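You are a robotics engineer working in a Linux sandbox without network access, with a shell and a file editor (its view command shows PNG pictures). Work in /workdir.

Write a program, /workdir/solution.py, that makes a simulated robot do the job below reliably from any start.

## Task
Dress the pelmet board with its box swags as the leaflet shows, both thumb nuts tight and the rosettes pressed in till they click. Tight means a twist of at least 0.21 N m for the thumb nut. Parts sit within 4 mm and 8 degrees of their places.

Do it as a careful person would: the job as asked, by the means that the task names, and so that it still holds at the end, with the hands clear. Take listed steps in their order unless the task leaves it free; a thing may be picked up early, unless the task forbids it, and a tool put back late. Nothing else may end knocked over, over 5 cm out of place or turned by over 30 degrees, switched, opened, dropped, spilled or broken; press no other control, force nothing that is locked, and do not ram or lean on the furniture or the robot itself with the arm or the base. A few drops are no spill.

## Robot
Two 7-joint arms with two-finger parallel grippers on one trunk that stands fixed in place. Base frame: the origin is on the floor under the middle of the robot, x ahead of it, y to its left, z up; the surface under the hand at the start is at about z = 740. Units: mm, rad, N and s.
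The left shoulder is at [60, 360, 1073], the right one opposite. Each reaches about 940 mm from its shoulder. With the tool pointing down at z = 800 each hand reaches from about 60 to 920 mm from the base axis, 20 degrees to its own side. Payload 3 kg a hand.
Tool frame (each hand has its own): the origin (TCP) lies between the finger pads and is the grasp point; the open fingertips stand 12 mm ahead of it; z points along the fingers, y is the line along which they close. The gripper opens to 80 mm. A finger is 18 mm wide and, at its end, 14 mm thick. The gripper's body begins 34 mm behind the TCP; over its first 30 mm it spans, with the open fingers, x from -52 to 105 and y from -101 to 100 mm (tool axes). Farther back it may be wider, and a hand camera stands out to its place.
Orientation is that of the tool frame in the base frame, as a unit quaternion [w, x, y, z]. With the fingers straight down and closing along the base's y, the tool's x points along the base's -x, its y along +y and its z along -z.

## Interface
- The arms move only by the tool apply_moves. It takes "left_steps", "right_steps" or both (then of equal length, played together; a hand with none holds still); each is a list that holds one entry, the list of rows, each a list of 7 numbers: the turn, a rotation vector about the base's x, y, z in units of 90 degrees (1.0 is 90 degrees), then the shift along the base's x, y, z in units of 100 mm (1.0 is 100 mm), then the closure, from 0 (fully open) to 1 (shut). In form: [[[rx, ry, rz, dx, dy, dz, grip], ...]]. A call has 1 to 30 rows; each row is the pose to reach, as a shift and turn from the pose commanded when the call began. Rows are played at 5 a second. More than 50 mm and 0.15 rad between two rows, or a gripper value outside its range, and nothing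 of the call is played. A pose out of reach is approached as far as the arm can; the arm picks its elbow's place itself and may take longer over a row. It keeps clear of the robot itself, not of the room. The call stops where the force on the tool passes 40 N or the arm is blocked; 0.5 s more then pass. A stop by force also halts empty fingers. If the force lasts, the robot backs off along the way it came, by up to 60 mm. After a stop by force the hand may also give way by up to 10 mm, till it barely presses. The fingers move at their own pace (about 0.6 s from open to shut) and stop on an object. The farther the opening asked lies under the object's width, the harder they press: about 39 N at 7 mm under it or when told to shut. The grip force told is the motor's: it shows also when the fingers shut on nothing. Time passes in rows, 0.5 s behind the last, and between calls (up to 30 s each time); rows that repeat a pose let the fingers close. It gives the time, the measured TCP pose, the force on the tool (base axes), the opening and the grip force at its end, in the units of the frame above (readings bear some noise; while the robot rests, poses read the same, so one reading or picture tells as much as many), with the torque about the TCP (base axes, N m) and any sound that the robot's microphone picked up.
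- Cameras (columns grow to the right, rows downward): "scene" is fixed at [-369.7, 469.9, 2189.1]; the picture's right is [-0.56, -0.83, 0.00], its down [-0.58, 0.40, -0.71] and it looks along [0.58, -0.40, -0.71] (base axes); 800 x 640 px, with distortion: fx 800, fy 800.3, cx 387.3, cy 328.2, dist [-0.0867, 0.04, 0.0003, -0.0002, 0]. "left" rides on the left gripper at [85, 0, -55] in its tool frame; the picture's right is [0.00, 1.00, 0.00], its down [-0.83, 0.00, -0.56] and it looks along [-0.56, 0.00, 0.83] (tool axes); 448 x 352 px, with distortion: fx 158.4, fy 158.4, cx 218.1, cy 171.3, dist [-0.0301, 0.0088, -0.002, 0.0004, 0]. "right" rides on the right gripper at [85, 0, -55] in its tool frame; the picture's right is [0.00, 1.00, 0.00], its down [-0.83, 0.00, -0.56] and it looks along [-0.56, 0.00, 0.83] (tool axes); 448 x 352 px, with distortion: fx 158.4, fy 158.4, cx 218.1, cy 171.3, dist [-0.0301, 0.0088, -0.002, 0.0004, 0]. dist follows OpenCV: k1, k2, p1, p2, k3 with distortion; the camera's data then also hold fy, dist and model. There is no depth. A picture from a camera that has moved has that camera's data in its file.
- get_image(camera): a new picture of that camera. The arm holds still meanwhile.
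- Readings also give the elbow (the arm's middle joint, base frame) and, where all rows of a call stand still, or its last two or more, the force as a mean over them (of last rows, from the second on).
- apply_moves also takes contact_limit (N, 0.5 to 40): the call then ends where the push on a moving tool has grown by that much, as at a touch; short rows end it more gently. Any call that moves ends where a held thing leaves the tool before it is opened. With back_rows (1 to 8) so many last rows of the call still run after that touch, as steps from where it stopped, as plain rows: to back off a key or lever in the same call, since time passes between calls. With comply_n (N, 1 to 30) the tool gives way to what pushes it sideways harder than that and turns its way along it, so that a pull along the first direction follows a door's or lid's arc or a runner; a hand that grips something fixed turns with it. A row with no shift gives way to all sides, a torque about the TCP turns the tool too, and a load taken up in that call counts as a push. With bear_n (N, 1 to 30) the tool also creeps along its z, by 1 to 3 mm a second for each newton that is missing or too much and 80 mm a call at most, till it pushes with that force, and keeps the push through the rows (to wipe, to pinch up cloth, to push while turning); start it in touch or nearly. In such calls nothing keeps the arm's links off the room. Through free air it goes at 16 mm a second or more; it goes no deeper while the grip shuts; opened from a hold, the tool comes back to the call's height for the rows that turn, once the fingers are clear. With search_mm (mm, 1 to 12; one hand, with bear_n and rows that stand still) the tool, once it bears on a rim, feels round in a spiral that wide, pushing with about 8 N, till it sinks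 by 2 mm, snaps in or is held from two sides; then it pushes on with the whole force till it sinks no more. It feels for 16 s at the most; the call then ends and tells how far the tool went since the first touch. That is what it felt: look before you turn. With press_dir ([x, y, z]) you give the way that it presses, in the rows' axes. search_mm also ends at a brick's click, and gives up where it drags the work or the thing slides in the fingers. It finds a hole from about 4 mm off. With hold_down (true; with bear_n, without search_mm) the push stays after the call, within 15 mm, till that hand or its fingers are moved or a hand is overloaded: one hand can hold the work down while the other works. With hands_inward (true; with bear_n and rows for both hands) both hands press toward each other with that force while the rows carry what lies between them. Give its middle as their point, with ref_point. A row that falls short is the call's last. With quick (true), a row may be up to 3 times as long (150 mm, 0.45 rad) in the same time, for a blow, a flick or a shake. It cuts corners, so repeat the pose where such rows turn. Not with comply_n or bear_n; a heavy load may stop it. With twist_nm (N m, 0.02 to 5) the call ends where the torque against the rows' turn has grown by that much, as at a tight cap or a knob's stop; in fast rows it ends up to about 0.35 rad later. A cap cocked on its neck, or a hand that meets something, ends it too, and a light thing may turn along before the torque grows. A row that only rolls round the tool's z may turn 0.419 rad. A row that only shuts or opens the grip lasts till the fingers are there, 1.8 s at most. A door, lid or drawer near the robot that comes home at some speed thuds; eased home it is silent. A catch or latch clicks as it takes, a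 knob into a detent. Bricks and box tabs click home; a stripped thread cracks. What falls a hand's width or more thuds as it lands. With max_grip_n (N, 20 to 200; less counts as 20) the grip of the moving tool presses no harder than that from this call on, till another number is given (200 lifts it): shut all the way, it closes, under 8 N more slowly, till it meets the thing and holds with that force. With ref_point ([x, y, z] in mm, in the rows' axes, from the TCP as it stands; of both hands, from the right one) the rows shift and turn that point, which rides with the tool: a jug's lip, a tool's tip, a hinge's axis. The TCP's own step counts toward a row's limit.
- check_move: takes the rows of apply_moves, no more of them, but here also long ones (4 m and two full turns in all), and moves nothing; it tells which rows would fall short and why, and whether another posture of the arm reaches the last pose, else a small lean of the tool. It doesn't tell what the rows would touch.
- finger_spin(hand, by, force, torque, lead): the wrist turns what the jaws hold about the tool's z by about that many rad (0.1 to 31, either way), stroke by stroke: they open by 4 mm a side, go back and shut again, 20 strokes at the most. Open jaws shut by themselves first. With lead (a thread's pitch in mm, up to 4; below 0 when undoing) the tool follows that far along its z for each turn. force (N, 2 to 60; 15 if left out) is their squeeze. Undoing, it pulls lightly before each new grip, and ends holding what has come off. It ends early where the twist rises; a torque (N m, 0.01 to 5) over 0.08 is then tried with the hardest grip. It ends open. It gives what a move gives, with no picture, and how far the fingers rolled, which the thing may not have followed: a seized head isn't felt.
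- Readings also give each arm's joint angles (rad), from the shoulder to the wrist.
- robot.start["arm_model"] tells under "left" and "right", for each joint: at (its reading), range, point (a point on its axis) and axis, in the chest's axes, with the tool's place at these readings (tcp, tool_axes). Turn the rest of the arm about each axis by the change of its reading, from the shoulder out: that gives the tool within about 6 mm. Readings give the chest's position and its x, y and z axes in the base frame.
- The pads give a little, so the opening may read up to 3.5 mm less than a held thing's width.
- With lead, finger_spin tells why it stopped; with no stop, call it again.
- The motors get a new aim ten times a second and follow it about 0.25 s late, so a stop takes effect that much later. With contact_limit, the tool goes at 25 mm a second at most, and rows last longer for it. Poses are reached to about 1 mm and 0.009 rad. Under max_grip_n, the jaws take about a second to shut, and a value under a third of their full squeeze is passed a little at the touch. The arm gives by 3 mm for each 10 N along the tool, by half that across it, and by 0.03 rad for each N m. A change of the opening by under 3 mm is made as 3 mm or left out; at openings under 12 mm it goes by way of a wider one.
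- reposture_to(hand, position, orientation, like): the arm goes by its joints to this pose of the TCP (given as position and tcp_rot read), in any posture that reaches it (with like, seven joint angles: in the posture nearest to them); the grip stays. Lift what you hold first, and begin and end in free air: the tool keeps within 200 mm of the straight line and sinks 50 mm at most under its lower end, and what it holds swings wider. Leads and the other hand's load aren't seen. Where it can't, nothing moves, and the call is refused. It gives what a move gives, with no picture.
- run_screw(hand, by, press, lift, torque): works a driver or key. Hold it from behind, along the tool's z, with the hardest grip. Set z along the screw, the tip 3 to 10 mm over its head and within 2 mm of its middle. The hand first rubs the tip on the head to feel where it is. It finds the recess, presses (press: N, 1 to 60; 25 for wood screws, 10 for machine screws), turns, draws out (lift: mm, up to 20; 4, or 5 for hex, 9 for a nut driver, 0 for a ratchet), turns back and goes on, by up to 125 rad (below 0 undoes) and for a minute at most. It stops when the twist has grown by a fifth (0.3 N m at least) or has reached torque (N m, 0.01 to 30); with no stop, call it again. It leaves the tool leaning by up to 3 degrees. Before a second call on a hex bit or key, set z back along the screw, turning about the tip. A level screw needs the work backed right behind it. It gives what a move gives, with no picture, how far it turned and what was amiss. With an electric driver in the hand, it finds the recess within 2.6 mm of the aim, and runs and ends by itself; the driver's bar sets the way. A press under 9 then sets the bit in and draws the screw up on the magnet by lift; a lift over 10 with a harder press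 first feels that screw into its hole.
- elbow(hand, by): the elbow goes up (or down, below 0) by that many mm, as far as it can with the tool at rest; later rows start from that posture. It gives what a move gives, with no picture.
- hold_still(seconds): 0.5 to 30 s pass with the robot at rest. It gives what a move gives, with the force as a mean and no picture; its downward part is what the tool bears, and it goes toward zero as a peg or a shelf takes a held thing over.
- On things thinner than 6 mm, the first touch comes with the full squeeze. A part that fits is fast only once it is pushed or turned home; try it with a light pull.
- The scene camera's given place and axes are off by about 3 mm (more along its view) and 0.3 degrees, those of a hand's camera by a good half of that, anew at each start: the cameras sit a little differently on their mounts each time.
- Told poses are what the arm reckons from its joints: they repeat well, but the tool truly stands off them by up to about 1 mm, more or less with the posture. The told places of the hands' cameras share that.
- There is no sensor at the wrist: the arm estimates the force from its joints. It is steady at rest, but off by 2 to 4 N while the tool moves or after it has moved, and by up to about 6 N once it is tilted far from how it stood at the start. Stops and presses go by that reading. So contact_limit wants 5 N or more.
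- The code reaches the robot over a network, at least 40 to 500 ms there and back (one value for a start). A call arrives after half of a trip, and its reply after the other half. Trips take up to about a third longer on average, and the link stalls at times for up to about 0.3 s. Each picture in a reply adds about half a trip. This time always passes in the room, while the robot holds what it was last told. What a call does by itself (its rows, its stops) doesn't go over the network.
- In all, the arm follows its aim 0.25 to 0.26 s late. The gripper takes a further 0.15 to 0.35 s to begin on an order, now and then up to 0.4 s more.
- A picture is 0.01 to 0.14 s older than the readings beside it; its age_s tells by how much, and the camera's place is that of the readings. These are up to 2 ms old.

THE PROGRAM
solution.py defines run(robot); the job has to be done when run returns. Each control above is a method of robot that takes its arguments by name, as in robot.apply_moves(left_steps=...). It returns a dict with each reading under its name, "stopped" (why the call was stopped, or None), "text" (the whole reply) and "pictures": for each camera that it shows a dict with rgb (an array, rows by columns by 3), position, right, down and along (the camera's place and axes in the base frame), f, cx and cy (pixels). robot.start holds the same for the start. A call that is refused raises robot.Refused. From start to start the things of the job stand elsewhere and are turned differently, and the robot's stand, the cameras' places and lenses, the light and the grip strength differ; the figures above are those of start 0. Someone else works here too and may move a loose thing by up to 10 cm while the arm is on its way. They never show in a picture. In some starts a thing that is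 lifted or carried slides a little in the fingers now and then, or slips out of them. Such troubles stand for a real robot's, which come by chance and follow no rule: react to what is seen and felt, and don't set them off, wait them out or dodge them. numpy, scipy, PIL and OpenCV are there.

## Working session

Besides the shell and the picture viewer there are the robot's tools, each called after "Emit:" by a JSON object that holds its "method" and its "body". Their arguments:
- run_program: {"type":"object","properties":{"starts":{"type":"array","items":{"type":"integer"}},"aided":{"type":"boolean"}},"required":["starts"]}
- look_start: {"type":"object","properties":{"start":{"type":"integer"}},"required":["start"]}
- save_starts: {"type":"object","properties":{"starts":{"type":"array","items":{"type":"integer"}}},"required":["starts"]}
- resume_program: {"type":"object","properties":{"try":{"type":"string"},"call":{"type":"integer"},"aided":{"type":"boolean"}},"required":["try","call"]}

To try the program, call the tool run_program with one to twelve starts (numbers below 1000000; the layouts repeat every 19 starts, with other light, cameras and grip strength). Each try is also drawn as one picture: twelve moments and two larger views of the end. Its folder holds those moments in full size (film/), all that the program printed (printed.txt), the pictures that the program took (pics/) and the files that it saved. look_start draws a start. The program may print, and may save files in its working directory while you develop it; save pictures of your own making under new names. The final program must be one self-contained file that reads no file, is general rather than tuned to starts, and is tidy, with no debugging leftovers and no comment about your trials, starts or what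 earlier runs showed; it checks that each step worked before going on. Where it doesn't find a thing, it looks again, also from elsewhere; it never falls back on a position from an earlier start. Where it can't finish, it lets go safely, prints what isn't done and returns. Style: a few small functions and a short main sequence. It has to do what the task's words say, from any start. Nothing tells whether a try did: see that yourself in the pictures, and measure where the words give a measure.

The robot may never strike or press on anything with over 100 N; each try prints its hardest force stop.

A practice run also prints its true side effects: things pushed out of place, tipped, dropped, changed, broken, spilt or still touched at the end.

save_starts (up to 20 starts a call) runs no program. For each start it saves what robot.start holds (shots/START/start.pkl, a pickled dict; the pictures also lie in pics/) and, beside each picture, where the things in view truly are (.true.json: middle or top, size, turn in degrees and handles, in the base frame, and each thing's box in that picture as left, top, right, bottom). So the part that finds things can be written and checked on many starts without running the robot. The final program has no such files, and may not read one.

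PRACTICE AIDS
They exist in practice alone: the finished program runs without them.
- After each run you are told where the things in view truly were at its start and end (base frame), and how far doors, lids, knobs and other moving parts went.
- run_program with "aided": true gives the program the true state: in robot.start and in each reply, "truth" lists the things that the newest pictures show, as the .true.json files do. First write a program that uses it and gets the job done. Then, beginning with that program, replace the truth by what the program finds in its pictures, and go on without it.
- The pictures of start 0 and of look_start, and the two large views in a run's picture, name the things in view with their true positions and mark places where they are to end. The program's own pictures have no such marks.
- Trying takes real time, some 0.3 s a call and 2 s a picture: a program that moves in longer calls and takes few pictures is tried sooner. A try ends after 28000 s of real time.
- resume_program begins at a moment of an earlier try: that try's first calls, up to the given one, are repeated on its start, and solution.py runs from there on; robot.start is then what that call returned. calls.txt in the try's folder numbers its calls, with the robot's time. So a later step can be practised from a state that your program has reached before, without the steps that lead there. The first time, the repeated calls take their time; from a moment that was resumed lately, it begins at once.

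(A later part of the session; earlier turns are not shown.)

```bash
cd /workdir; cat src/p2d.py src/p3.py src/p4.py
```

```text
# ---------------------------------------------------------------- grips and collisions

def fingers(opening):
    finger = FINGER + np.multiply.outer(opening / 2, (0, 1, 0))[..., None, :]
    return [finger, finger * (1, -1, 1)]


def hand(width):
    """The solids that a hand sweeps as it comes in to grip something that wide."""
    solids = fingers(np.minimum(width + PLAY, 80)) + PALM
    return [np.concatenate([solid, solid - (0, 0, WAY_IN)], -2) for solid in solids]


def facings(solid):
    normals = ConvexHull(solid.reshape(-1, *solid.shape[-2:])[0]).equations[:, :3]
    return np.unique((normals * np.sign(normals @ (1, 2.3, 4.7))[:, None]).round(3), axis=0)


def clearance(solids, poses, obstacles):
    """For each pose of the solids, how far they keep from the obstacles, up to 15 mm; 0 where they touch."""
    least = np.full(len(poses), 15.0)
    for solid in solids:
        corners, own = carry(poses, solid), facings(solid) @ poses[:, :3, :3].swapaxes(1, 2)
        for obstacle in obstacles:
            apart = np.maximum(corners.min(1) - obstacle.max(0), obstacle.min(0) - corners.max(1)).max(1)
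            near = np.flatnonzero((apart < least) & (least > 0))
            if len(near):
                other = np.tile(facings(obstacle), (len(near), 1, 1))
                crossed = np.cross(own[near, :, None], other[:, None]).reshape(len(near), -1, 3)
                ways = np.concatenate([own[near], other, crossed], 1).swapaxes(1, 2)
                ways /= norm(ways, axis=1, keepdims=True) + 1e-9
                a, b = corners[near] @ ways, obstacle @ ways
                least[near] = np.minimum(least[near], np.maximum(a.min(1) - b.max(1), b.min(1) - a.max(1)).max(1))
    return least.clip(0)


def pinches(solid):
    """Tool poses and widths for gripping a solid between two faces, coming from all round."""
    low, size, planes = solid.min(0), np.ptp(solid, axis=0), ConvexHull(solid).equations
    for axis in np.flatnonzero((size > 7) & (size < 68)):
        closing = np.eye(3)[axis]
        counts = np.where(closing, 1, size // 32 * 2 + 1)
        between = box(*np.outer(np.where(closing, size / 2 - 1, np.minimum(size / 2 - 1, 6)), SIDES))
        for spot in low + box(*[(np.arange(count) + 0.5) / count for count in counts]) * size:
            if np.max((spot + between) @ planes[:, :3].T + planes[:, 3]) < 4:
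                for side, angle in product(SIDES, range(0, 360, 18)):
                    tool = pose(*spot)
                    tool[:3, :3] = np.roll(np.diag([side, side, 1]), axis - 1, 0)
                    yield tool @ pose(pitch=angle), size[axis]


def any_grips(kind):
    """All tool poses and widths with which a hand can grip a part without running into it."""
    tools, widths = map(np.array, zip(*[pinch for solid in kind.body for pinch in pinches(solid)]))
    free = clearance(hand(widths), tools, kind.body) > 5
    return tools[free], widths[free]


# ---------------------------------------------------------------- arms

DOWN = np.diag([-1.0, 1.0, -1.0, 1.0])    # fingers down, closing along y, the camera nearest the robot
SAFE_Z = LEDGE_Z + 110                    # from here up, hand and load clear everything on the bench
NEAREST, EASY_REACH = 320, 700
GIVE = 0.3                                # mm that the arm yields for each newton


class Trouble(Exception):
    """A step did not work."""


class Lost(Trouble):
    """A part does not lie as it was stored."""


class Arm:
    """One arm with its gripper and camera."""

    def __init__(self, robot, name, sounds):
        self.robot, self.name, self.side, self.sounds = robot, name, 1 if name == 'left' else -1, sounds
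        start = robot.start
        self.model, self.chest = start['arm_model'][name], framed(start['chest position'], start['chest axes'])
        self.shoulder = carry(self.chest, self.model['point'])[0]
        self.closure, self.load, self.eye_errors = 0.0, None, []
        self.read(start)
        self.picture = start['pictures'][name]
        self.mount = inv(camera_pose(self.picture)) @ self.tool

    def read(self, reply):
        self.reply, self.opening = reply, reply[self.name + '_opening']
        self.tool = pose(*reply[self.name + '_position'])
        self.tool[:3, :3] = Rotation.from_quat(np.roll(reply[self.name + '_tcp_rot'], -1)).as_matrix()
        self.sounds.append(str(reply.get('heard')))

    def call(self, control, **arguments):
        self.read(getattr(self.robot, control)(**arguments))
        return self.reply.get('stopped')

    def stretch(self, goal):
        """How far the wrist has to be from the shoulder for this pose of the tool."""
        wrist = goal[:3, 3] - 207 * goal[:3, 2] - self.shoulder
        along = wrist @ goal[:3, 2]
        return np.hypot(norm(wrist - along * goal[:3, 2]) - 88, along)

    def posture(self, goal):
        """Joint angles, as near as may be to those of the start, that reach a pose with ease; or None."""
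        def miss(angles):
            T = self.chest
            for point, axis, turn in zip(model['point'], model['axis'], angles - model['at']):
                joint = np.eye(4)
                joint[:3, :3] = cv2.Rodrigues(turn * np.array(axis))[0]
                joint[:3, 3] = point - joint[:3, :3] @ point
                T = T @ joint
            return np.r_[((T @ tip - goal)[:3] * (50, 50, 50, 1)).ravel(), 0.3 * (angles - model['at'])[:6]]

        model = self.model
        tip, (low, high) = framed(model['tcp'], model['tool_axes']), np.transpose(model['range'])
        for roll in (-2.2, 0.6) if 235 < self.stretch(goal) < EASY_REACH + 10 else ():
            found = least_squares(miss, np.r_[model['at'][:6], roll], bounds=(low + 0.2, high - 0.2), max_nfev=40)
            if norm(found.fun[:12]) < 0.5 and abs(found.x[2]) < 1:
                return found.x.tolist()

    def reaches(self, *goals):
        return all(self.posture(goal) for goal in goals)

    def view(self):
        """The last picture. The open pads in it show how the camera really sits."""
        if self.opening > 79.5:
            pads = fit(View(self.picture), OPEN_PADS, self.tool @ pose(*self.eye_error()), SHIFTED)
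            if pads.shares.min() > 0.55:
                self.eye_errors.append((inv(self.tool) @ pads.pose)[:3, 3])
        pads = [carry(self.tool, finger) for finger in fingers(self.opening)]
        return View(self.picture, -self.tool[:3, :3] @ self.eye_error(), pads)

    def eye_error(self):
        return np.median(self.eye_errors, axis=0) if self.eye_errors else np.zeros(3)

    def look(self):
        self.picture = self.robot.get_image(camera=self.name)['pictures'][self.name]
        self.tool = camera_pose(self.picture) @ self.mount
        return self.view()

    def shift(self, shift=(0, 0, 0), turn=(0, 0, 0), rows=1, **options):
        """One straight move from the commanded pose; returns why it was stopped, if it was."""
        whole = np.r_[np.divide(turn, 90), np.divide(shift, 100)]
        path = [(whole * min(row / rows, 1)).tolist() + [self.closure] for row in range(1, rows + 2)]
        return self.call('apply_moves', **{self.name + '_steps': [path]}, **options)

    def move(self, goal, stride=40, **options):
        shift, turn = gap(self.tool, goal)
        rows = int(max(norm(shift) / stride, norm(turn) / 7)) + 1
        legs = rows // 29 + 1
        for _ in range(legs):
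            stopped = self.shift(shift / legs, turn / legs, rows // legs + (legs > 1), **options)
            if stopped:
                raise Trouble(stopped.split(';')[0])
        if distance(self.tool, goal) > 6:
            raise Trouble(f'the {self.name} hand cannot reach')

    def swing(self, goal):
        """Goes by the joints, through free air, to a pose that may be turned any way."""
        turn = np.roll(Rotation.from_matrix(goal[:3, :3]).as_quat(), 1)
        try:
            stopped = self.call('reposture_to', hand=self.name, position=goal[:3, 3].tolist(), orientation=turn.tolist(),
                                like=self.posture(goal) or self.model['at'])
        except self.robot.Refused as refusal:
            stopped = str(refusal)
        if stopped:
            raise Trouble(stopped.split(';')[0])

    def creep(self, goal):
        """A slow move close to things, which ends at a touch."""
        self.move(goal, stride=5, contact_limit=10)

    def settle(self, goal, lever=30):
        """Takes out the last half millimetre, also for points a lever's length from the fingers."""
        for _ in range(10):
            shift, turn = gap(self.tool, goal)
            if norm(shift[:2]) + lever * abs(np.radians(turn[2])) < 0.45:
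                return
            self.shift(shift / 2, turn / 2)

    def sink(self, depth, force=7):
        """Goes down till it touches."""
        return self.shift((0, 0, -depth), rows=min(round(depth), 29), contact_limit=force)

    def bear(self, force, **options):
        """Presses straight down, then eases off."""
        if not self.shift(rows=8, bear_n=force, press_dir=[0, 0, -1], **options):
            self.shift((0, 0, force * GIVE))

    def travel(self, goal):
        """Goes up, across and down. A half turn goes the way that keeps the camera on the arm's own side."""
        self.rise()
        over = self.above(goal)
        if self.tool[2, 2] > -0.8:
            self.swing(raised(over, 60))
        elif norm(gap(self.tool, over)[1]) > 135:
            self.move(self.tool @ pose(yaw=self.side * (90 if self.camera_is_near() else -90)))
        self.move(over)
        if distance(over, goal) > 0:
            self.move(goal, stride=30)

    def above(self, T):
        """The pose at a safe height over this one, and far enough from the shoulder for the elbow to fold."""
        out = T[:2, 3] - self.shoulder[:2]
        return pose(*out * max(NEAREST / norm(out) - 1, 0), max(SAFE_Z - T[2, 3], 0)) @ T

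    def camera_is_near(self):
        return self.tool[:2, 0] @ (self.tool[:2, 3] - self.shoulder[:2]) < 0

    def rise(self):
        if self.tool[2, 3] < SAFE_Z - 5:
            self.move(self.above(self.tool))

    def park(self):
        goal = pose(*self.shoulder + (340, 200 * self.side, 110)) @ DOWN
        if distance(self.tool, goal) > 10:
            self.travel(goal)

    def open(self, opening=80):
        closure = max(1 - opening / 80, 0.0)
        if closure != self.closure:
            self.closure = closure
            self.shift()


# ---------------------------------------------------------------- the bench

TRIES = 4
TABLE_LOOKOUTS = (-130, 0), (-130, 110), (-130, -110), (-60, 0)

Grip = namedtuple('Grip', 'arm tool width')    # tool: its pose in the frame of the part


def rack_lookouts(*sides):
    return [(x, side * y) for x, y in ((-60, 400), (-130, 330), (-40, 520)) for side in sides]


class Bench:
    """Both arms, what is known of the things on the bench, and the search for stored parts."""

    def __init__(self, robot):
        self.sounds = []
        self.arms = [Arm(robot, name, self.sounds) for name in ('right', 'left')]
        self.board, self.racks, self.placed = None, [], []

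    def local(self, T):
        return (inv(self.board) @ T)[:3, 3]

    def clicked(self):
        return any('snap' in sound for sound in self.sounds)

    def other(self, arm):
        return self.arms[arm is self.arms[0]]

    def obstacles(self, parts=()):
        """The solids of the bench, of the parts in place and of further parts, each a kind and a pose."""
        return [carry(self.board, solid) for solid in FIXTURES] + self.racks + bodies([*self.placed, *parts])

    def for_both(self, tool, width=0):
        return [Grip(arm, tool, width) for arm in self.arms]

    def choose(self, grips, *places):
        """The first of the nearer arm's grips that reaches all places easily. The other arm makes way."""
        def effort(grip):
            return (max(EASY_REACH, *(grip.arm.stretch(T @ grip.tool) for T in places)),
                    max(norm(T[:3, 3] - grip.arm.shoulder) for T in places))

        grip = min(grips, key=effort)
        self.other(grip.arm).park()
        return grip

    def look_from(self, place):
        arm = self.choose(self.for_both(DOWN), place).arm
        arm.open()
        arm.travel(place @ DOWN)
        return arm.look()

    def first_views(self):
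        yield from [arm.view() for arm in self.arms]
        for yaw in (0, -45, 45, -90, 90):
            yield self.look_from(pose(yaw=yaw) @ pose(520, 0, SAFE_Z + 140))

    def find_board(self):
        """Finds the long red strip from afar, then the row of pegs behind it."""
        level = pose(z=LEDGE_Z + STRIP.rest)
        for view in self.first_views():
            strip = search(view, STRIP.shape[:1], level, (-200, 900), (-900, 900), np.arange(-90, 90, 3), cell=5)[0]
            if strip.shares[0] < 0.7:
                continue
            near = raised(strip.pose, LEDGE_Z - strip.pose[2, 3])
            if near[:2, 0] @ near[:2, 3] < 0:
                near = near @ pose(-26, yaw=180)
            for x in (30, -30):
                view = self.look_from(near @ pose(x, 0, 130))
                pegs = search(view, peg_shape(PEG_YS), near, (-40, 260), (-160, 160), np.arange(-30, 31))[0]
                if pegs.shares.mean() > 0.7:
                    self.board = pegs.pose
                    return
        raise Trouble('the board is not to be seen')

    def look_out(self, x, y):
        return self.look_from(self.board @ pose(x, y, 150 if abs(y) > 250 else 110))

    def spot(self, kind, view, y):
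        """Poses of the stored parts of a kind that a view from that far along the board shows."""
        area = ((-260, -25), (y - 300, y + 300)) if abs(y) < 250 else ((-300, 150), np.sign(y) * np.r_[250, 700])
        yaws = [0] if kind is NUT else np.arange(-40, 41, 2 if kind is STRIP else 5)
        fits = search(view, kind.shape, raised(self.board, kind.rest), *area, yaws)
        found = [part.pose for part in fits if is_a(kind, view, part)]
        self.racks += [carry(part, solid) for part in found for solid in kind.rack]
        return found

    def find(self, kind, lookouts, count=1):
        """Poses of the stored parts of a kind; looks from one place after another till it sees enough."""
        found = []
        for x, y in lookouts:
            found = max(self.spot(kind, self.look_out(x, y), y), found, key=len)
            if len(found) >= count:
                break
        if not found:
            raise Lost(f'no {kind.name} is to be seen')
        return found[:count]


def bodies(parts):
    return [carry(T, solid) for kind, T in parts for solid in kind.body]


def is_a(kind, view, part):
    """Whether a fit is good, and better than one of the part that looks much the same."""
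    rival = {'tail': BELL, 'bell': TAILS[1]}.get(kind.name)
    if rival and fit(view, rival.shape, part.pose, LYING).shares[0] > part.shares[0]:
        return False
    return part.shares[0] > 0.5 and (kind is STRIP or part.shares[1:].mean() > 0.55)


def home_in(arm, kind, part, stand):
    """Looks at a part from close by (stand: the tool's pose in its frame) till it is seen to lie still."""
    arm.travel(part @ stand)
    for _ in range(TRIES):
        view = arm.look()
        close = fit(view, kind.shape, part, LYING)
        if not is_a(kind, view, close):
            break
        if distance(close.pose, part) < 4:
            return close.pose
        part = close.pose
        arm.creep(part @ stand)
    raise Lost(f'the {kind.name} is not where it was')


def check_placed(arm, kind, seat):
    """Rises from a part that it has let go, and sees whether that sits in its place."""
    arm.move(raised(arm.tool, 45), stride=15)
    placed = fit(arm.look(), kind.shape, seat, SEATED)
    if placed.shares[:3].mean() < 0.45 or distance(placed.pose, seat) > 3:
        raise Trouble(f'the {kind.name} does not sit in its place')


# ---------------------------------------------------------------- a part in the hand

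SLIDES = (0, 0, 0), (0, 0, 6), (0, 0, -6), (5, 0, 0), (-5, 0, 0), (0, 5, 0), (0, 0, 12), (0, 0, -12)


class Load:
    """Grips a part from close by. It then knows how that lies in the fingers, and the way it has come."""

    def __init__(self, kind, part, grip, touch=False):
        self.kind, self.origin, self.route, self.grip = kind, part, [], grip
        self.arm, self.held = grip.arm, inv(grip.tool)
        self.arm.open(grip.width + PLAY)
        self.arm.creep(raised(self.goal(part), 6 * touch))
        if touch:
            self.arm.sink(12, force=5)
        self.held[::2, 3] = (inv(self.arm.tool) @ part)[::2, 3]
        self.arm.open(0)
        self.arm.load = self
        if not self.in_fingers():
            self.release()
            self.arm.move(self.arm.tool @ pose(z=-WAY_IN), stride=15)
            raise Trouble(f'the fingers missed the {kind.name}')

    def in_fingers(self):
        return max(self.grip.width - 8, 4) < self.arm.opening < self.grip.width + 8

    def goal(self, place):
        """The tool's pose that brings the part to a place."""
        return place @ inv(self.held)

    def carry(self, *places):
        """Takes the part along a route; from where it lay, it is first lifted a little."""
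        if not self.route:
            self.route = [raised(self.origin, 22)]
            self.arm.move(self.goal(self.route[0]), stride=5)
        for place in places:
            self.arm.move(self.goal(place), stride=35)
            self.route.append(place)

    def swing(self, place):
        """Turns the part over in free air, from where there is no straight way back."""
        self.arm.swing(self.goal(place))
        self.origin, self.route = None, [place]

    def release(self):
        self.arm.load = None
        self.arm.open(self.grip.width + 9)

    def set_down(self, place):
        self.arm.move(raised(self.goal(place), 16), stride=10, contact_limit=10)
        self.arm.sink(20)
        self.release()
        self.arm.move(self.arm.tool @ pose(z=-30), stride=15)

    def put_back(self, board):
        """Takes the part back the way it came, or else lays it on the bare table beside the racks."""
        if not self.in_fingers():
            return self.release()
        for place in reversed(self.route):
            self.arm.move(self.goal(place), stride=25)
        if self.origin is not None:
            return self.set_down(self.origin)
        over = board @ pose(-110, 540 * self.arm.side, 280) @ DOWN
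        self.arm.swing(over)
        with suppress(Trouble):
            self.arm.creep(raised(over, TABLE_Z - 250))
        self.release()

    def measure(self, view):
        """Sees how the part lies in the fingers now. A hint of a slide is trusted less than the grip."""
        tool, fits = self.arm.tool, []
        shapes = [self.kind.shape] + [rosette_shape(0.6)] * (self.kind is ROSETTE)
        shapes = [[o._replace(points=carry(self.held, o.points)) for o in shape] for shape in shapes]
        for x, z, pitch in SLIDES if self.in_fingers() else ():
            fits += [(fit(view, shape, tool @ pose(x, 0, z, pitch=pitch), HELD), shape) for shape in shapes]
            best, shape = max(fits, key=lambda pair: pair[0].shares.sum())
            if best.shares[0] > 0.4 and best.shares[0] + best.shares[1:].max() > 1.3:
                slide = norm(carry(best.pose, shape[0].points) - carry(tool, shape[0].points), axis=1).max()
                if slide < 2.5 and self.kind is not STRIP:
                    best = fit(view, shape, tool, FIRM)
                self.held = inv(tool) @ best.pose @ self.held
                return
        raise Trouble(f'the {self.kind.name} is no longer as it was gripped')

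    def height_over(self, seat, span):
        """Of the higher one of two points a span to either side of the origin."""
        return carry(inv(seat) @ self.arm.tool @ self.held, box([0], (-span, span)))[:, 2].max()

    def put_on(self, locate, engage, span=0):
        """Measures part and seat from the route's end and lowers the part, which engages that far over its seat."""
        arm = self.arm
        for _ in range(TRIES):
            view = arm.look()
            self.measure(view)
            seat = locate(view)
            arm.move(raised(self.goal(seat), engage + 8), stride=10, contact_limit=10)
            arm.move(raised(self.goal(seat), engage + 3), stride=3)
            arm.settle(raised(self.goal(seat), engage + 3), 4 + 1.5 * span)
            if self.lower(seat, engage, span):
                return seat
            arm.move(raised(self.goal(seat), engage + 12), stride=5)
            arm.move(self.goal(self.route[-1]), stride=15)
        raise Trouble(f'the {self.kind.name} does not go on')

    def lower(self, seat, engage, span):
        """Lowers the part, feeling round for the way where it rests on a rim. Returns whether it went on."""
        level = engage - 7 if self.kind is STRIP else -3
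        self.arm.sink(self.height_over(seat, 0) - level, force=11)
        if self.kind is not STRIP and self.height_over(seat, 0) > 3.5:
            self.arm.bear(8, search_mm=3)
        if span:
            self.measure(self.arm.look())
        return self.height_over(seat, span) < max(level, 0) + 3.5
```

```bash
cd /workdir; cat src/p5.py src/p6.py
```

```text
# ---------------------------------------------------------------- fallen parts

SWING_Z = SAFE_Z + 150    # parts are turned over at this height


def sight(view, kind, parts):
    """A view with its clues to a part, given the other parts that are known."""
    colour = kind.shape[0].colour
    return view, clues(view, colour, bodies(part for part in parts if part[0].shape[0].colour == colour))


def find_fallen(bench, kind, side):
    """Looks along the whole bench for a part that may lie any way. Returns its pose, the sights and all other parts."""
    views, parts = [], list(bench.placed)
    for y in (400, 110, -110, -400):
        views.append(bench.look_out(-130 if abs(y) < 250 else -60, y))
        stored = (STRIP, NUT) if abs(y) < 250 else (SWAG, BELL, TAILS[np.sign(y)], ROSETTE)
        parts += [(other, T) for other in stored if other is not kind or side * y < 0
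                  for T in bench.spot(other, views[-1], y)]
    sights = [sight(view, kind, parts) for view in views]
    spots = carry(bench.board, box(range(-240, 120, 10), range(-620, 620, 10), np.arange(TABLE_Z, 50, 10)))
    x, y, _ = bench.local(match(sights, kind, guesses(sights, kind, spots))[0] @ pose(*middle(kind)))
    for aside in (-100, 0, 100):
        stand = bench.board @ pose(min(x, -120), np.clip(y + aside, -600, 560), 50)
        sights.append(sight(bench.look_from(stand), kind, parts))
    part, quality = match(sights, kind, guesses(sights, kind, spots))
    if quality < 0.3:
        raise Trouble(f'the {kind.name} is not to be found on the bench')
    return part, sights, parts


def recheck(kind, part, sights):
    """The pose of a part that should lie as expected; the last sight is from close by."""
    found, _ = match(sights, kind, np.array([part] * 5), spread=5)
    (agreement, area), = tally(*sights[-1], kind, found[None])
    if agreement < 0.2 * area:
        raise Trouble(f'the {kind.name} is not where it was')
    return found


def way_out(kind, part, grip, obstacles):
    """A route that lifts a part clear of everything, first towards the front if need be; or None."""
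    solids, high = kind.body + [carry(grip.tool, solid) for solid in hand(grip.width)], SWING_Z - (part @ grip.tool)[2, 3]
    front = -obstacles[0][4] + obstacles[0][0]
    for forward in np.outer((0, 50, 100), front / norm(front)):
        out = pose(*forward) @ raised(part, 25)
        way = [pose(*forward * share) @ raised(part, 25) for share in (0.5, 1)] + [raised(out, z) for z in range(25, 250, 25)]
        route = [out, raised(out, high - 25)]
        if clearance(solids, np.array(way), obstacles).min() > 2 and grip.arm.reaches(*np.array([part, *route]) @ grip.tool):
            return route


def meeting(*grips):
    """A pose of the part at which both arms reach their grips, coming down from either side; or None."""
    right, left = [grip.tool for grip in sorted(grips, key=lambda grip: grip.arm.side)]
    half = np.arccos(np.clip(left[:3, 2] @ right[:3, 2], -1, 1)) / 2
    ways = [(0, -side * np.sin(half), -np.cos(half)) for side in SIDES]
    for pitch in (-20, -45, 5) if 0.4 < half < 1.4 else ():
        turn = twist(np.r_[0, 0, 0, Rotation.align_vectors(ways, [left[:3, 2], right[:3, 2]])[0].as_rotvec(degrees=True)])
        place = pose(610, 0, SWING_Z, pitch=pitch) @ turn @ pose(*-(left[:3, 3] + right[:3, 3]) / 2)
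        if all(grip.arm.reaches(place @ grip.tool, place @ grip.tool @ pose(z=-130)) for grip in grips):
            return place


def plan(bench, kind, part, goals, obstacles):
    """Grips that lead to one of the goal grips, by turns of either arm, and the way out for the first of them."""
    def room(beside):
        return clearance(hand(widths), tools, [carry(beside.tool, solid) for solid in hand(beside.width)])

    def best(arm, merits, count):
        return [Grip(arm, tools[i], widths[i]) for i in np.argsort(-merits)[:count] if merits[i] > 0]

    def chains(margin):
        yield from ([goal] for goal in goals if clearance(hand(goal.width), (part @ goal.tool)[None], obstacles) > 1)
        picks = (free > margin) * (upright > 0.45) * (free.clip(0, 10) + 10 * upright)
        for goal in goals:
            yield from ([pick, goal] for pick in best(bench.other(goal.arm), picks * (room(goal) > 6), 12))
        for goal in goals[:2]:
            for pick in best(goal.arm, picks, 12) :
                between = np.minimum(room(goal), room(pick))
                yield from ([pick, grip, goal] for grip in best(bench.other(goal.arm), (between - 6) * (widths + 20), 4))

    tools, widths = any_grips(kind)
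    free, upright = clearance(hand(widths), part @ tools, obstacles), -(part @ tools)[:, 2, 2]
    for margin in (5, 2):
        for chain in chains(margin):
            route = way_out(kind, part, chain[0], obstacles)
            if route and all(meeting(*pair) is not None for pair in zip(chain, chain[1:])):
                return chain, route
    raise Trouble(f'the {kind.name} lies out of reach')


def hand_over(load, grip, parts):
    """Passes a part to the other hand."""
    place, giver = meeting(load.grip, grip), load.arm
    load.swing(place)
    grip.arm.open()
    grip.arm.swing(place @ grip.tool @ pose(z=-130))
    try:
        views = [giver.look(), grip.arm.look()]
        grip.arm.move(place @ grip.tool @ pose(z=-WAY_IN), stride=15)
        views.append(grip.arm.look())
        for view in views[1:]:
            view.in_front += views[0].in_front
        place = recheck(load.kind, place, [sight(view, load.kind, parts) for view in views])
        taken = Load(load.kind, place, grip)
        taken.origin = None
        load.release()
    finally:
        idle = grip.arm if giver.load else giver
        idle.open()
        idle.move(idle.tool @ pose(z=-130), stride=15)
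        idle.park()
    return taken


def retrieve(bench, kind, goals, place):
    """Takes up a fallen part, passes it from hand to hand till one of the goal grips has it, and brings it to a place."""
    part, sights, parts = find_fallen(bench, kind, np.sign(round(bench.local(place)[1])))
    goals = [goal for goal in goals if goal.arm.stretch(place @ goal.tool) < EASY_REACH] or [bench.choose(goals, place)]
    (pick, *further), route = plan(bench, kind, part, goals, bench.obstacles(parts))
    arm = pick.arm
    bench.other(arm).park()
    arm.open()
    arm.rise()
    arm.swing(route[1] @ pick.tool)
    way_in = [route[1] @ pick.tool] + [T @ pick.tool @ pose(z=-WAY_IN) for T in (route[0], part)]
    try:
        for goal in way_in[1:]:
            arm.move(goal, stride=15, contact_limit=15)
        load = Load(kind, recheck(kind, part, sights + [sight(arm.look(), kind, parts)]), pick)
    except Trouble:
        for goal in reversed(way_in):
            arm.move(goal, stride=15)
        raise
    load.carry(*route)
    for grip in further:
        load = hand_over(load, grip, parts)
    load.swing(raised(place, SWING_Z - place[2, 3]))
    load.carry(place)
    return load


# ---------------------------------------------------------------- the steps

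FRONT_X = -125        # the strip is gripped with its holes this far before the pegs
NUT_ROW_X = -195      # nuts that lie in its way wait this far before the pegs
THREAD_LEAD, THREAD_RUN = 1.25, 7.3
NUT_GRIP, NUT_WIDTH = pose(z=2.3) @ DOWN, 29
TIGHT = 0.4           # N m


def plate_grips(bench, kind):
    """Across the plate's depth, beside the stud that stands behind a swag; or leaning, for a long reach."""
    plate = kind.shape[0].points
    centre, (depth, length, _) = plate[:, 0].mean(), np.ptp(plate, axis=0)
    aside = 24 if kind is SWAG else 0
    grips = [Grip(arm, pose(centre, aside * arm.side, 5, yaw=-90 * arm.side) @ DOWN, depth) for arm in bench.arms]
    if kind is BELL:
        grips += bench.for_both(pose(centre + 4, 0, 6, yaw=180, pitch=-25) @ DOWN, length)
    return grips


def unrack(bench, kind, lookouts, seat):
    """Takes a swag, tail or bell off its rack and along the front of the board, no higher than it has to go."""
    part, = bench.find(kind, lookouts)
    grip = bench.choose(plate_grips(bench, kind), part, seat)
    part = home_in(grip.arm, kind, part, raised(grip.tool, 45))
    load = Load(kind, part, grip)
    if kind is SWAG:
        load.carry(part @ pose(-6, 0, 25), part @ pose(-6, -190 * np.sign(bench.local(part)[1]), 25))
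    else:
        load.carry(part @ pose(-68, 0, 25), seat @ pose(-58, 0, 10))
    return load


def hang(bench, kind, y, lookouts):
    """Hangs a swag, tail or bell on the two pegs around y."""
    def locate(view):
        pegs = fit(view, peg_shape([peg for peg in PEG_YS if abs(peg - y) < 40]), bench.board, FIXED)
        return (pegs.pose if pegs.shares.max() > 0.6 else bench.board) @ pose(0, y, PLATE_SEAT)

    seat = bench.board @ pose(0, y, PLATE_SEAT)
    before = seat @ pose(-42, 0, 26)
    try:
        load = unrack(bench, kind, lookouts, seat)
        load.carry(before)
    except Lost:
        load = retrieve(bench, kind, plate_grips(bench, kind), before)
    seat = load.put_on(locate, engage=11, span=18)
    load.release()
    check_placed(load.arm, kind, seat)
    bench.placed.append((kind, seat))


def grip_nut(bench, nut, place, near):
    """Grips a nut, turned so that the hand keeps clear of the bench and of the parts near it."""
    grip = bench.choose(bench.for_both(NUT_GRIP, NUT_WIDTH), nut, place)
    turns = np.array([pose(yaw=yaw) for yaw in sorted(range(-90, 91, 15), key=abs)])
    for looked in (False, True):
        nuts = bench.board @ pose(*bench.local(nut)) @ turns
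        free = clearance(hand(NUT_WIDTH), nuts @ NUT_GRIP, bench.obstacles(near)[1:]).clip(0, 8)
        if free.max() < 2:
            raise Lost('the thumb nut lies in a corner')
        nut = nuts[free.argmax()]
        if not looked:
            nut = home_in(grip.arm, NUT, nut, raised(NUT_GRIP, 45))
    return Load(NUT, nut, grip)


def clear_nuts(bench, strip):
    """Moves the nuts out of the way of the strip, and of the hand that draws and grips it."""
    strip_y = bench.local(strip)[1]
    for _ in range(TRIES):
        nuts = bench.find(NUT, TABLE_LOOKOUTS, 2)
        blocking = [nut for nut in nuts if bench.local(nut)[0] < bench.local(strip)[0]
                    and (bench.local(nut)[0] > NUT_ROW_X + 12 or abs(bench.local(nut)[1] - strip_y) < 100)]
        if not blocking:
            return
        others = [nut for nut in nuts if nut is not blocking[0]]
        places = [bench.board @ pose(NUT_ROW_X, strip_y + y, NUT.rest) for y in (125, -125, 190, -190)]
        place = min(places, key=lambda T: distance(T, blocking[0]) + 1000 * any(distance(T, nut) < 60 for nut in others))
        load = grip_nut(bench, blocking[0], place, [(STRIP, strip)] + [(NUT, nut) for nut in others])
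        load.carry(raised(place, 22))
        load.set_down(place)
    raise Trouble('the nuts stay in the way of the strip')


def draw_forward(bench, strip):
    """Hooks the open fingers behind the strip and draws it along its battens."""
    arm, hook, _ = bench.choose(bench.for_both(pose(13, 0, 9.4, pitch=-35) @ DOWN), strip)
    if bench.placed and clearance(hand(80), (strip @ pose(9, 0, 12) @ hook)[None], bodies(bench.placed)) < 2:
        raise Lost('the strip lies under the drapes')
    arm.open()
    strip = home_in(arm, STRIP, strip, pose(-50, 0, 65) @ DOWN)
    arm.move(strip @ pose(-25, 0, 20) @ hook, stride=20)
    arm.creep(strip @ pose(3, 0, 12) @ hook)
    arm.creep(strip @ pose(9) @ hook)
    end = bench.board @ pose(FRONT_X, bench.local(strip)[1], STRIP.rest)
    try:
        arm.move(end @ pose(5) @ hook, stride=4, contact_limit=20)
    finally:
        arm.move(arm.tool @ inv(hook) @ pose(3, 0, 20) @ hook, stride=10)
        arm.move(end @ pose(5, 0, 50) @ DOWN)


def free_strip(bench):
    """Brings the strip so far from the board that the hand can grip it under the hung parts."""
    for _ in range(TRIES):
        strip, = bench.find(STRIP, TABLE_LOOKOUTS)
        clear_nuts(bench, strip)
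        if bench.local(strip)[0] < FRONT_X + 3 and abs(heading(inv(bench.board) @ strip)) < 2.5:
            return strip
        draw_forward(bench, strip)
    raise Trouble('the strip does not come forward')


def strip_grip(bench):
    """Across the strip, off its middle so that the hand passes beside the bell."""
    grips = [Grip(arm, pose(-13, 60 * arm.side, 3.4, yaw=-90 * arm.side) @ DOWN, 52) for arm in bench.arms]
    return bench.choose(grips, bench.board @ pose(STUD_X, 0, STRIP_SEAT))


def survey(bench):
    """Finds the board, and measures it as the hand that will lay the strip on its studs sees it."""
    bench.find_board()
    arm, tool, _ = strip_grip(bench)
    arm.travel(bench.board @ pose(-10, 0, 70) @ tool)
    pegs = fit(arm.look(), peg_shape(PEG_YS), bench.board, FIXED[:5] + (0.5,))
    if np.sum(pegs.shares > 0.7) < 4:
        raise Trouble('the pegs are not to be seen')
    bench.board = pegs.pose


def lay_strip(bench):
    """Threads the strip onto both studs, aiming a little to either side after a miss, and lets it down."""
    seat = bench.board @ pose(STUD_X, 0, STRIP_SEAT)
    aims, before = (seat @ pose(y=y) for y in (0, -1, 1, 0)), seat @ pose(-20, 0, 42)
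    try:
        strip, grip = free_strip(bench), strip_grip(bench)
        strip = home_in(grip.arm, STRIP, strip, pose(-12, 0, 40) @ grip.tool)
        load = Load(STRIP, strip, grip)
        load.carry(strip @ pose(-8, 0, 35), seat @ pose(-160, 0, 42), before)
    except Lost:
        load = retrieve(bench, STRIP, [strip_grip(bench)], before)
    load.put_on(lambda view: next(aims), engage=26, span=STUD_Y)
    load.arm.sink(load.height_over(seat, 0) + 1, force=11)
    load.release()
    check_placed(load.arm, STRIP, seat)
    bench.placed.append((STRIP, seat))


def see_strip(bench, view):
    """The pose of the strip on its studs."""
    strip = fit(view, strip_shape(stud=13.5), bench.board @ pose(STUD_X, 0, STRIP_SEAT), FIXED[:5] + (0.3,))
    if strip.shares[0] < 0.4:
        raise Trouble('the strip is not to be seen on the board')
    return strip.pose


def set_nut(bench, side):
    """Slips a nut over the plain end of a stud."""
    start = pose(0, side * STUD_Y, NUT_SEAT + THREAD_RUN)
    seat = bench.board @ pose(STUD_X, 0, STRIP_SEAT) @ start
    try:
        nut, = bench.find(NUT, TABLE_LOOKOUTS)
        load = grip_nut(bench, nut, seat, [])
        foot = bench.board @ pose(-115, bench.local(nut)[1].clip(-STUD_Y, STUD_Y), NUT.rest + 22)
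        load.carry(foot, raised(foot, seat[2, 3] + 28 - foot[2, 3]), raised(seat, 28))
    except Lost:
        load = retrieve(bench, NUT, bench.for_both(NUT_GRIP, NUT_WIDTH), raised(seat, 28))
    seat = load.put_on(lambda view: see_strip(bench, view) @ start, engage=6)
    load.release()
    check_placed(load.arm, NUT, seat)
    bench.placed.append((NUT, raised(seat, -THREAD_RUN)))


def tighten(bench, side):
    """Spins the nut down its stud, stroke by stroke, till the wrist feels it tight."""
    seat = bench.board @ pose(STUD_X, side * STUD_Y, STRIP_SEAT + NUT_SEAT)
    arm = bench.choose(bench.for_both(NUT_GRIP), seat).arm
    arm.open(46)
    arm.travel(raised(seat @ NUT_GRIP, 50))
    view = arm.look()
    nut = max((fit(view, NUT.shape, raised(seat, height), SEATED) for height in (0, THREAD_RUN)),
              key=lambda found: found.shares.mean())
    if not is_a(NUT, view, nut):
        raise Trouble('the thumb nut is not on its stud')
    axis = bench.board @ pose(*bench.local(nut.pose)) @ NUT_GRIP
    arm.creep(axis)
    for _ in range(6):
        stopped = arm.call('finger_spin', hand=arm.name, by=31, lead=THREAD_LEAD, torque=TIGHT, force=15)
        arm.closure = 1 - arm.opening / 80
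        if stopped:
            break
        arm.move(raised(axis, arm.tool[2, 3] - axis[2, 3]))
    check_placed(arm, NUT, seat)
    if 'torque' not in str(stopped):
        raise Trouble('the thumb nut does not get tight')


def set_rosette(bench, side):
    """Takes a rosette by its arm and sets its peg into a square hole of the strip."""
    socket = pose(SOCKET_X, side * SOCKET_Y, ROSETTE_SEAT)
    seat = bench.board @ pose(STUD_X, 0, STRIP_SEAT) @ socket
    before = seat @ pose(-10, -30 * side, 40)
    grips = [grip for lean in (0, -6) for grip in bench.for_both(pose(1.8, 0, -2.8, pitch=lean) @ pose(z=12) @ DOWN, 12)]
    try:
        part, = bench.find(ROSETTE, rack_lookouts(-1, 1))
        grip = bench.choose(grips, part, seat)
        load = Load(ROSETTE, home_in(grip.arm, ROSETTE, part, raised(grip.tool, 50)), grip, touch=True)
        load.carry(raised(part, before[2, 3] - part[2, 3]), before)
    except Lost:
        load = retrieve(bench, ROSETTE, grips, before)
    bench.sounds.clear()
    seat = load.put_on(lambda view: see_strip(bench, view) @ socket, engage=10)
    load.release()
    check_placed(load.arm, ROSETTE, seat)
    bench.placed.append((ROSETTE, seat))


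def press_rosette(bench, side):
    """Presses on the rosette's arm with the shut fingertips, ever harder, till it clicks."""
    if bench.clicked():
        return
    seat = bench.board @ pose(STUD_X + SOCKET_X, side * SOCKET_Y, STRIP_SEAT + ROSETTE_SEAT)
    arm, tips, _ = bench.choose(bench.for_both(pose(z=12) @ DOWN), seat)
    arm.travel(raised(seat @ tips, 30))
    arm.open(0)
    arm.creep(raised(seat @ tips, 7))
    arm.sink(10, force=5)
    for force in (12, 18, 27):
        if not bench.clicked():
            arm.bear(force)
    check_placed(arm, ROSETTE, seat)
    if not bench.clicked():
        raise Trouble('the rosette does not click in')


def attempt(step, bench, *arguments):
    """Does a step. Where that goes wrong, it puts down what is held and begins anew."""
    for tries_left in reversed(range(TRIES + 2)):
        try:
            return step(bench, *arguments)
        except Trouble as trouble:
            print(f'{trouble}; {tries_left} more tries')
            for arm in bench.arms:
                if arm.load:
                    with suppress(Trouble):
                        arm.load.put_back(bench.board)
            if not tries_left:
                raise


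STEPS = [('finding the board', survey),
         ('drawing the strip forward', free_strip),
         ('the left swag', hang, SWAG, SWAG_Y, rack_lookouts(1)),
         ('the right swag', hang, SWAG, -SWAG_Y, rack_lookouts(-1)),
         ('the bell', hang, BELL, 0, rack_lookouts(1, -1)),
         ('the left tail', hang, TAILS[1], TAIL_Y, rack_lookouts(1)),
         ('the right tail', hang, TAILS[-1], -TAIL_Y, rack_lookouts(-1)),
         ('the cover strip', lay_strip),
         ('the right thumb nut', set_nut, -1),
         ('tightening it', tighten, -1),
         ('the left thumb nut', set_nut, 1),
         ('tightening it', tighten, 1),
         ('the left rosette', set_rosette, 1),
         ('pressing it in', press_rosette, 1),
         ('the right rosette', set_rosette, -1),
         ('pressing it in', press_rosette, -1)]


def run(robot):
    bench = Bench(robot)
    for number, (_, step, *arguments) in enumerate(STEPS):
        try:
            attempt(step, bench, *arguments)
        except (Trouble, robot.Refused) as trouble:
            print(f'Gave up: {trouble}. Not done:', ', '.join(name for name, *_ in STEPS[number:]))
            break
    for arm in bench.arms:
        with suppress(Trouble, robot.Refused):
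            arm.park()
```

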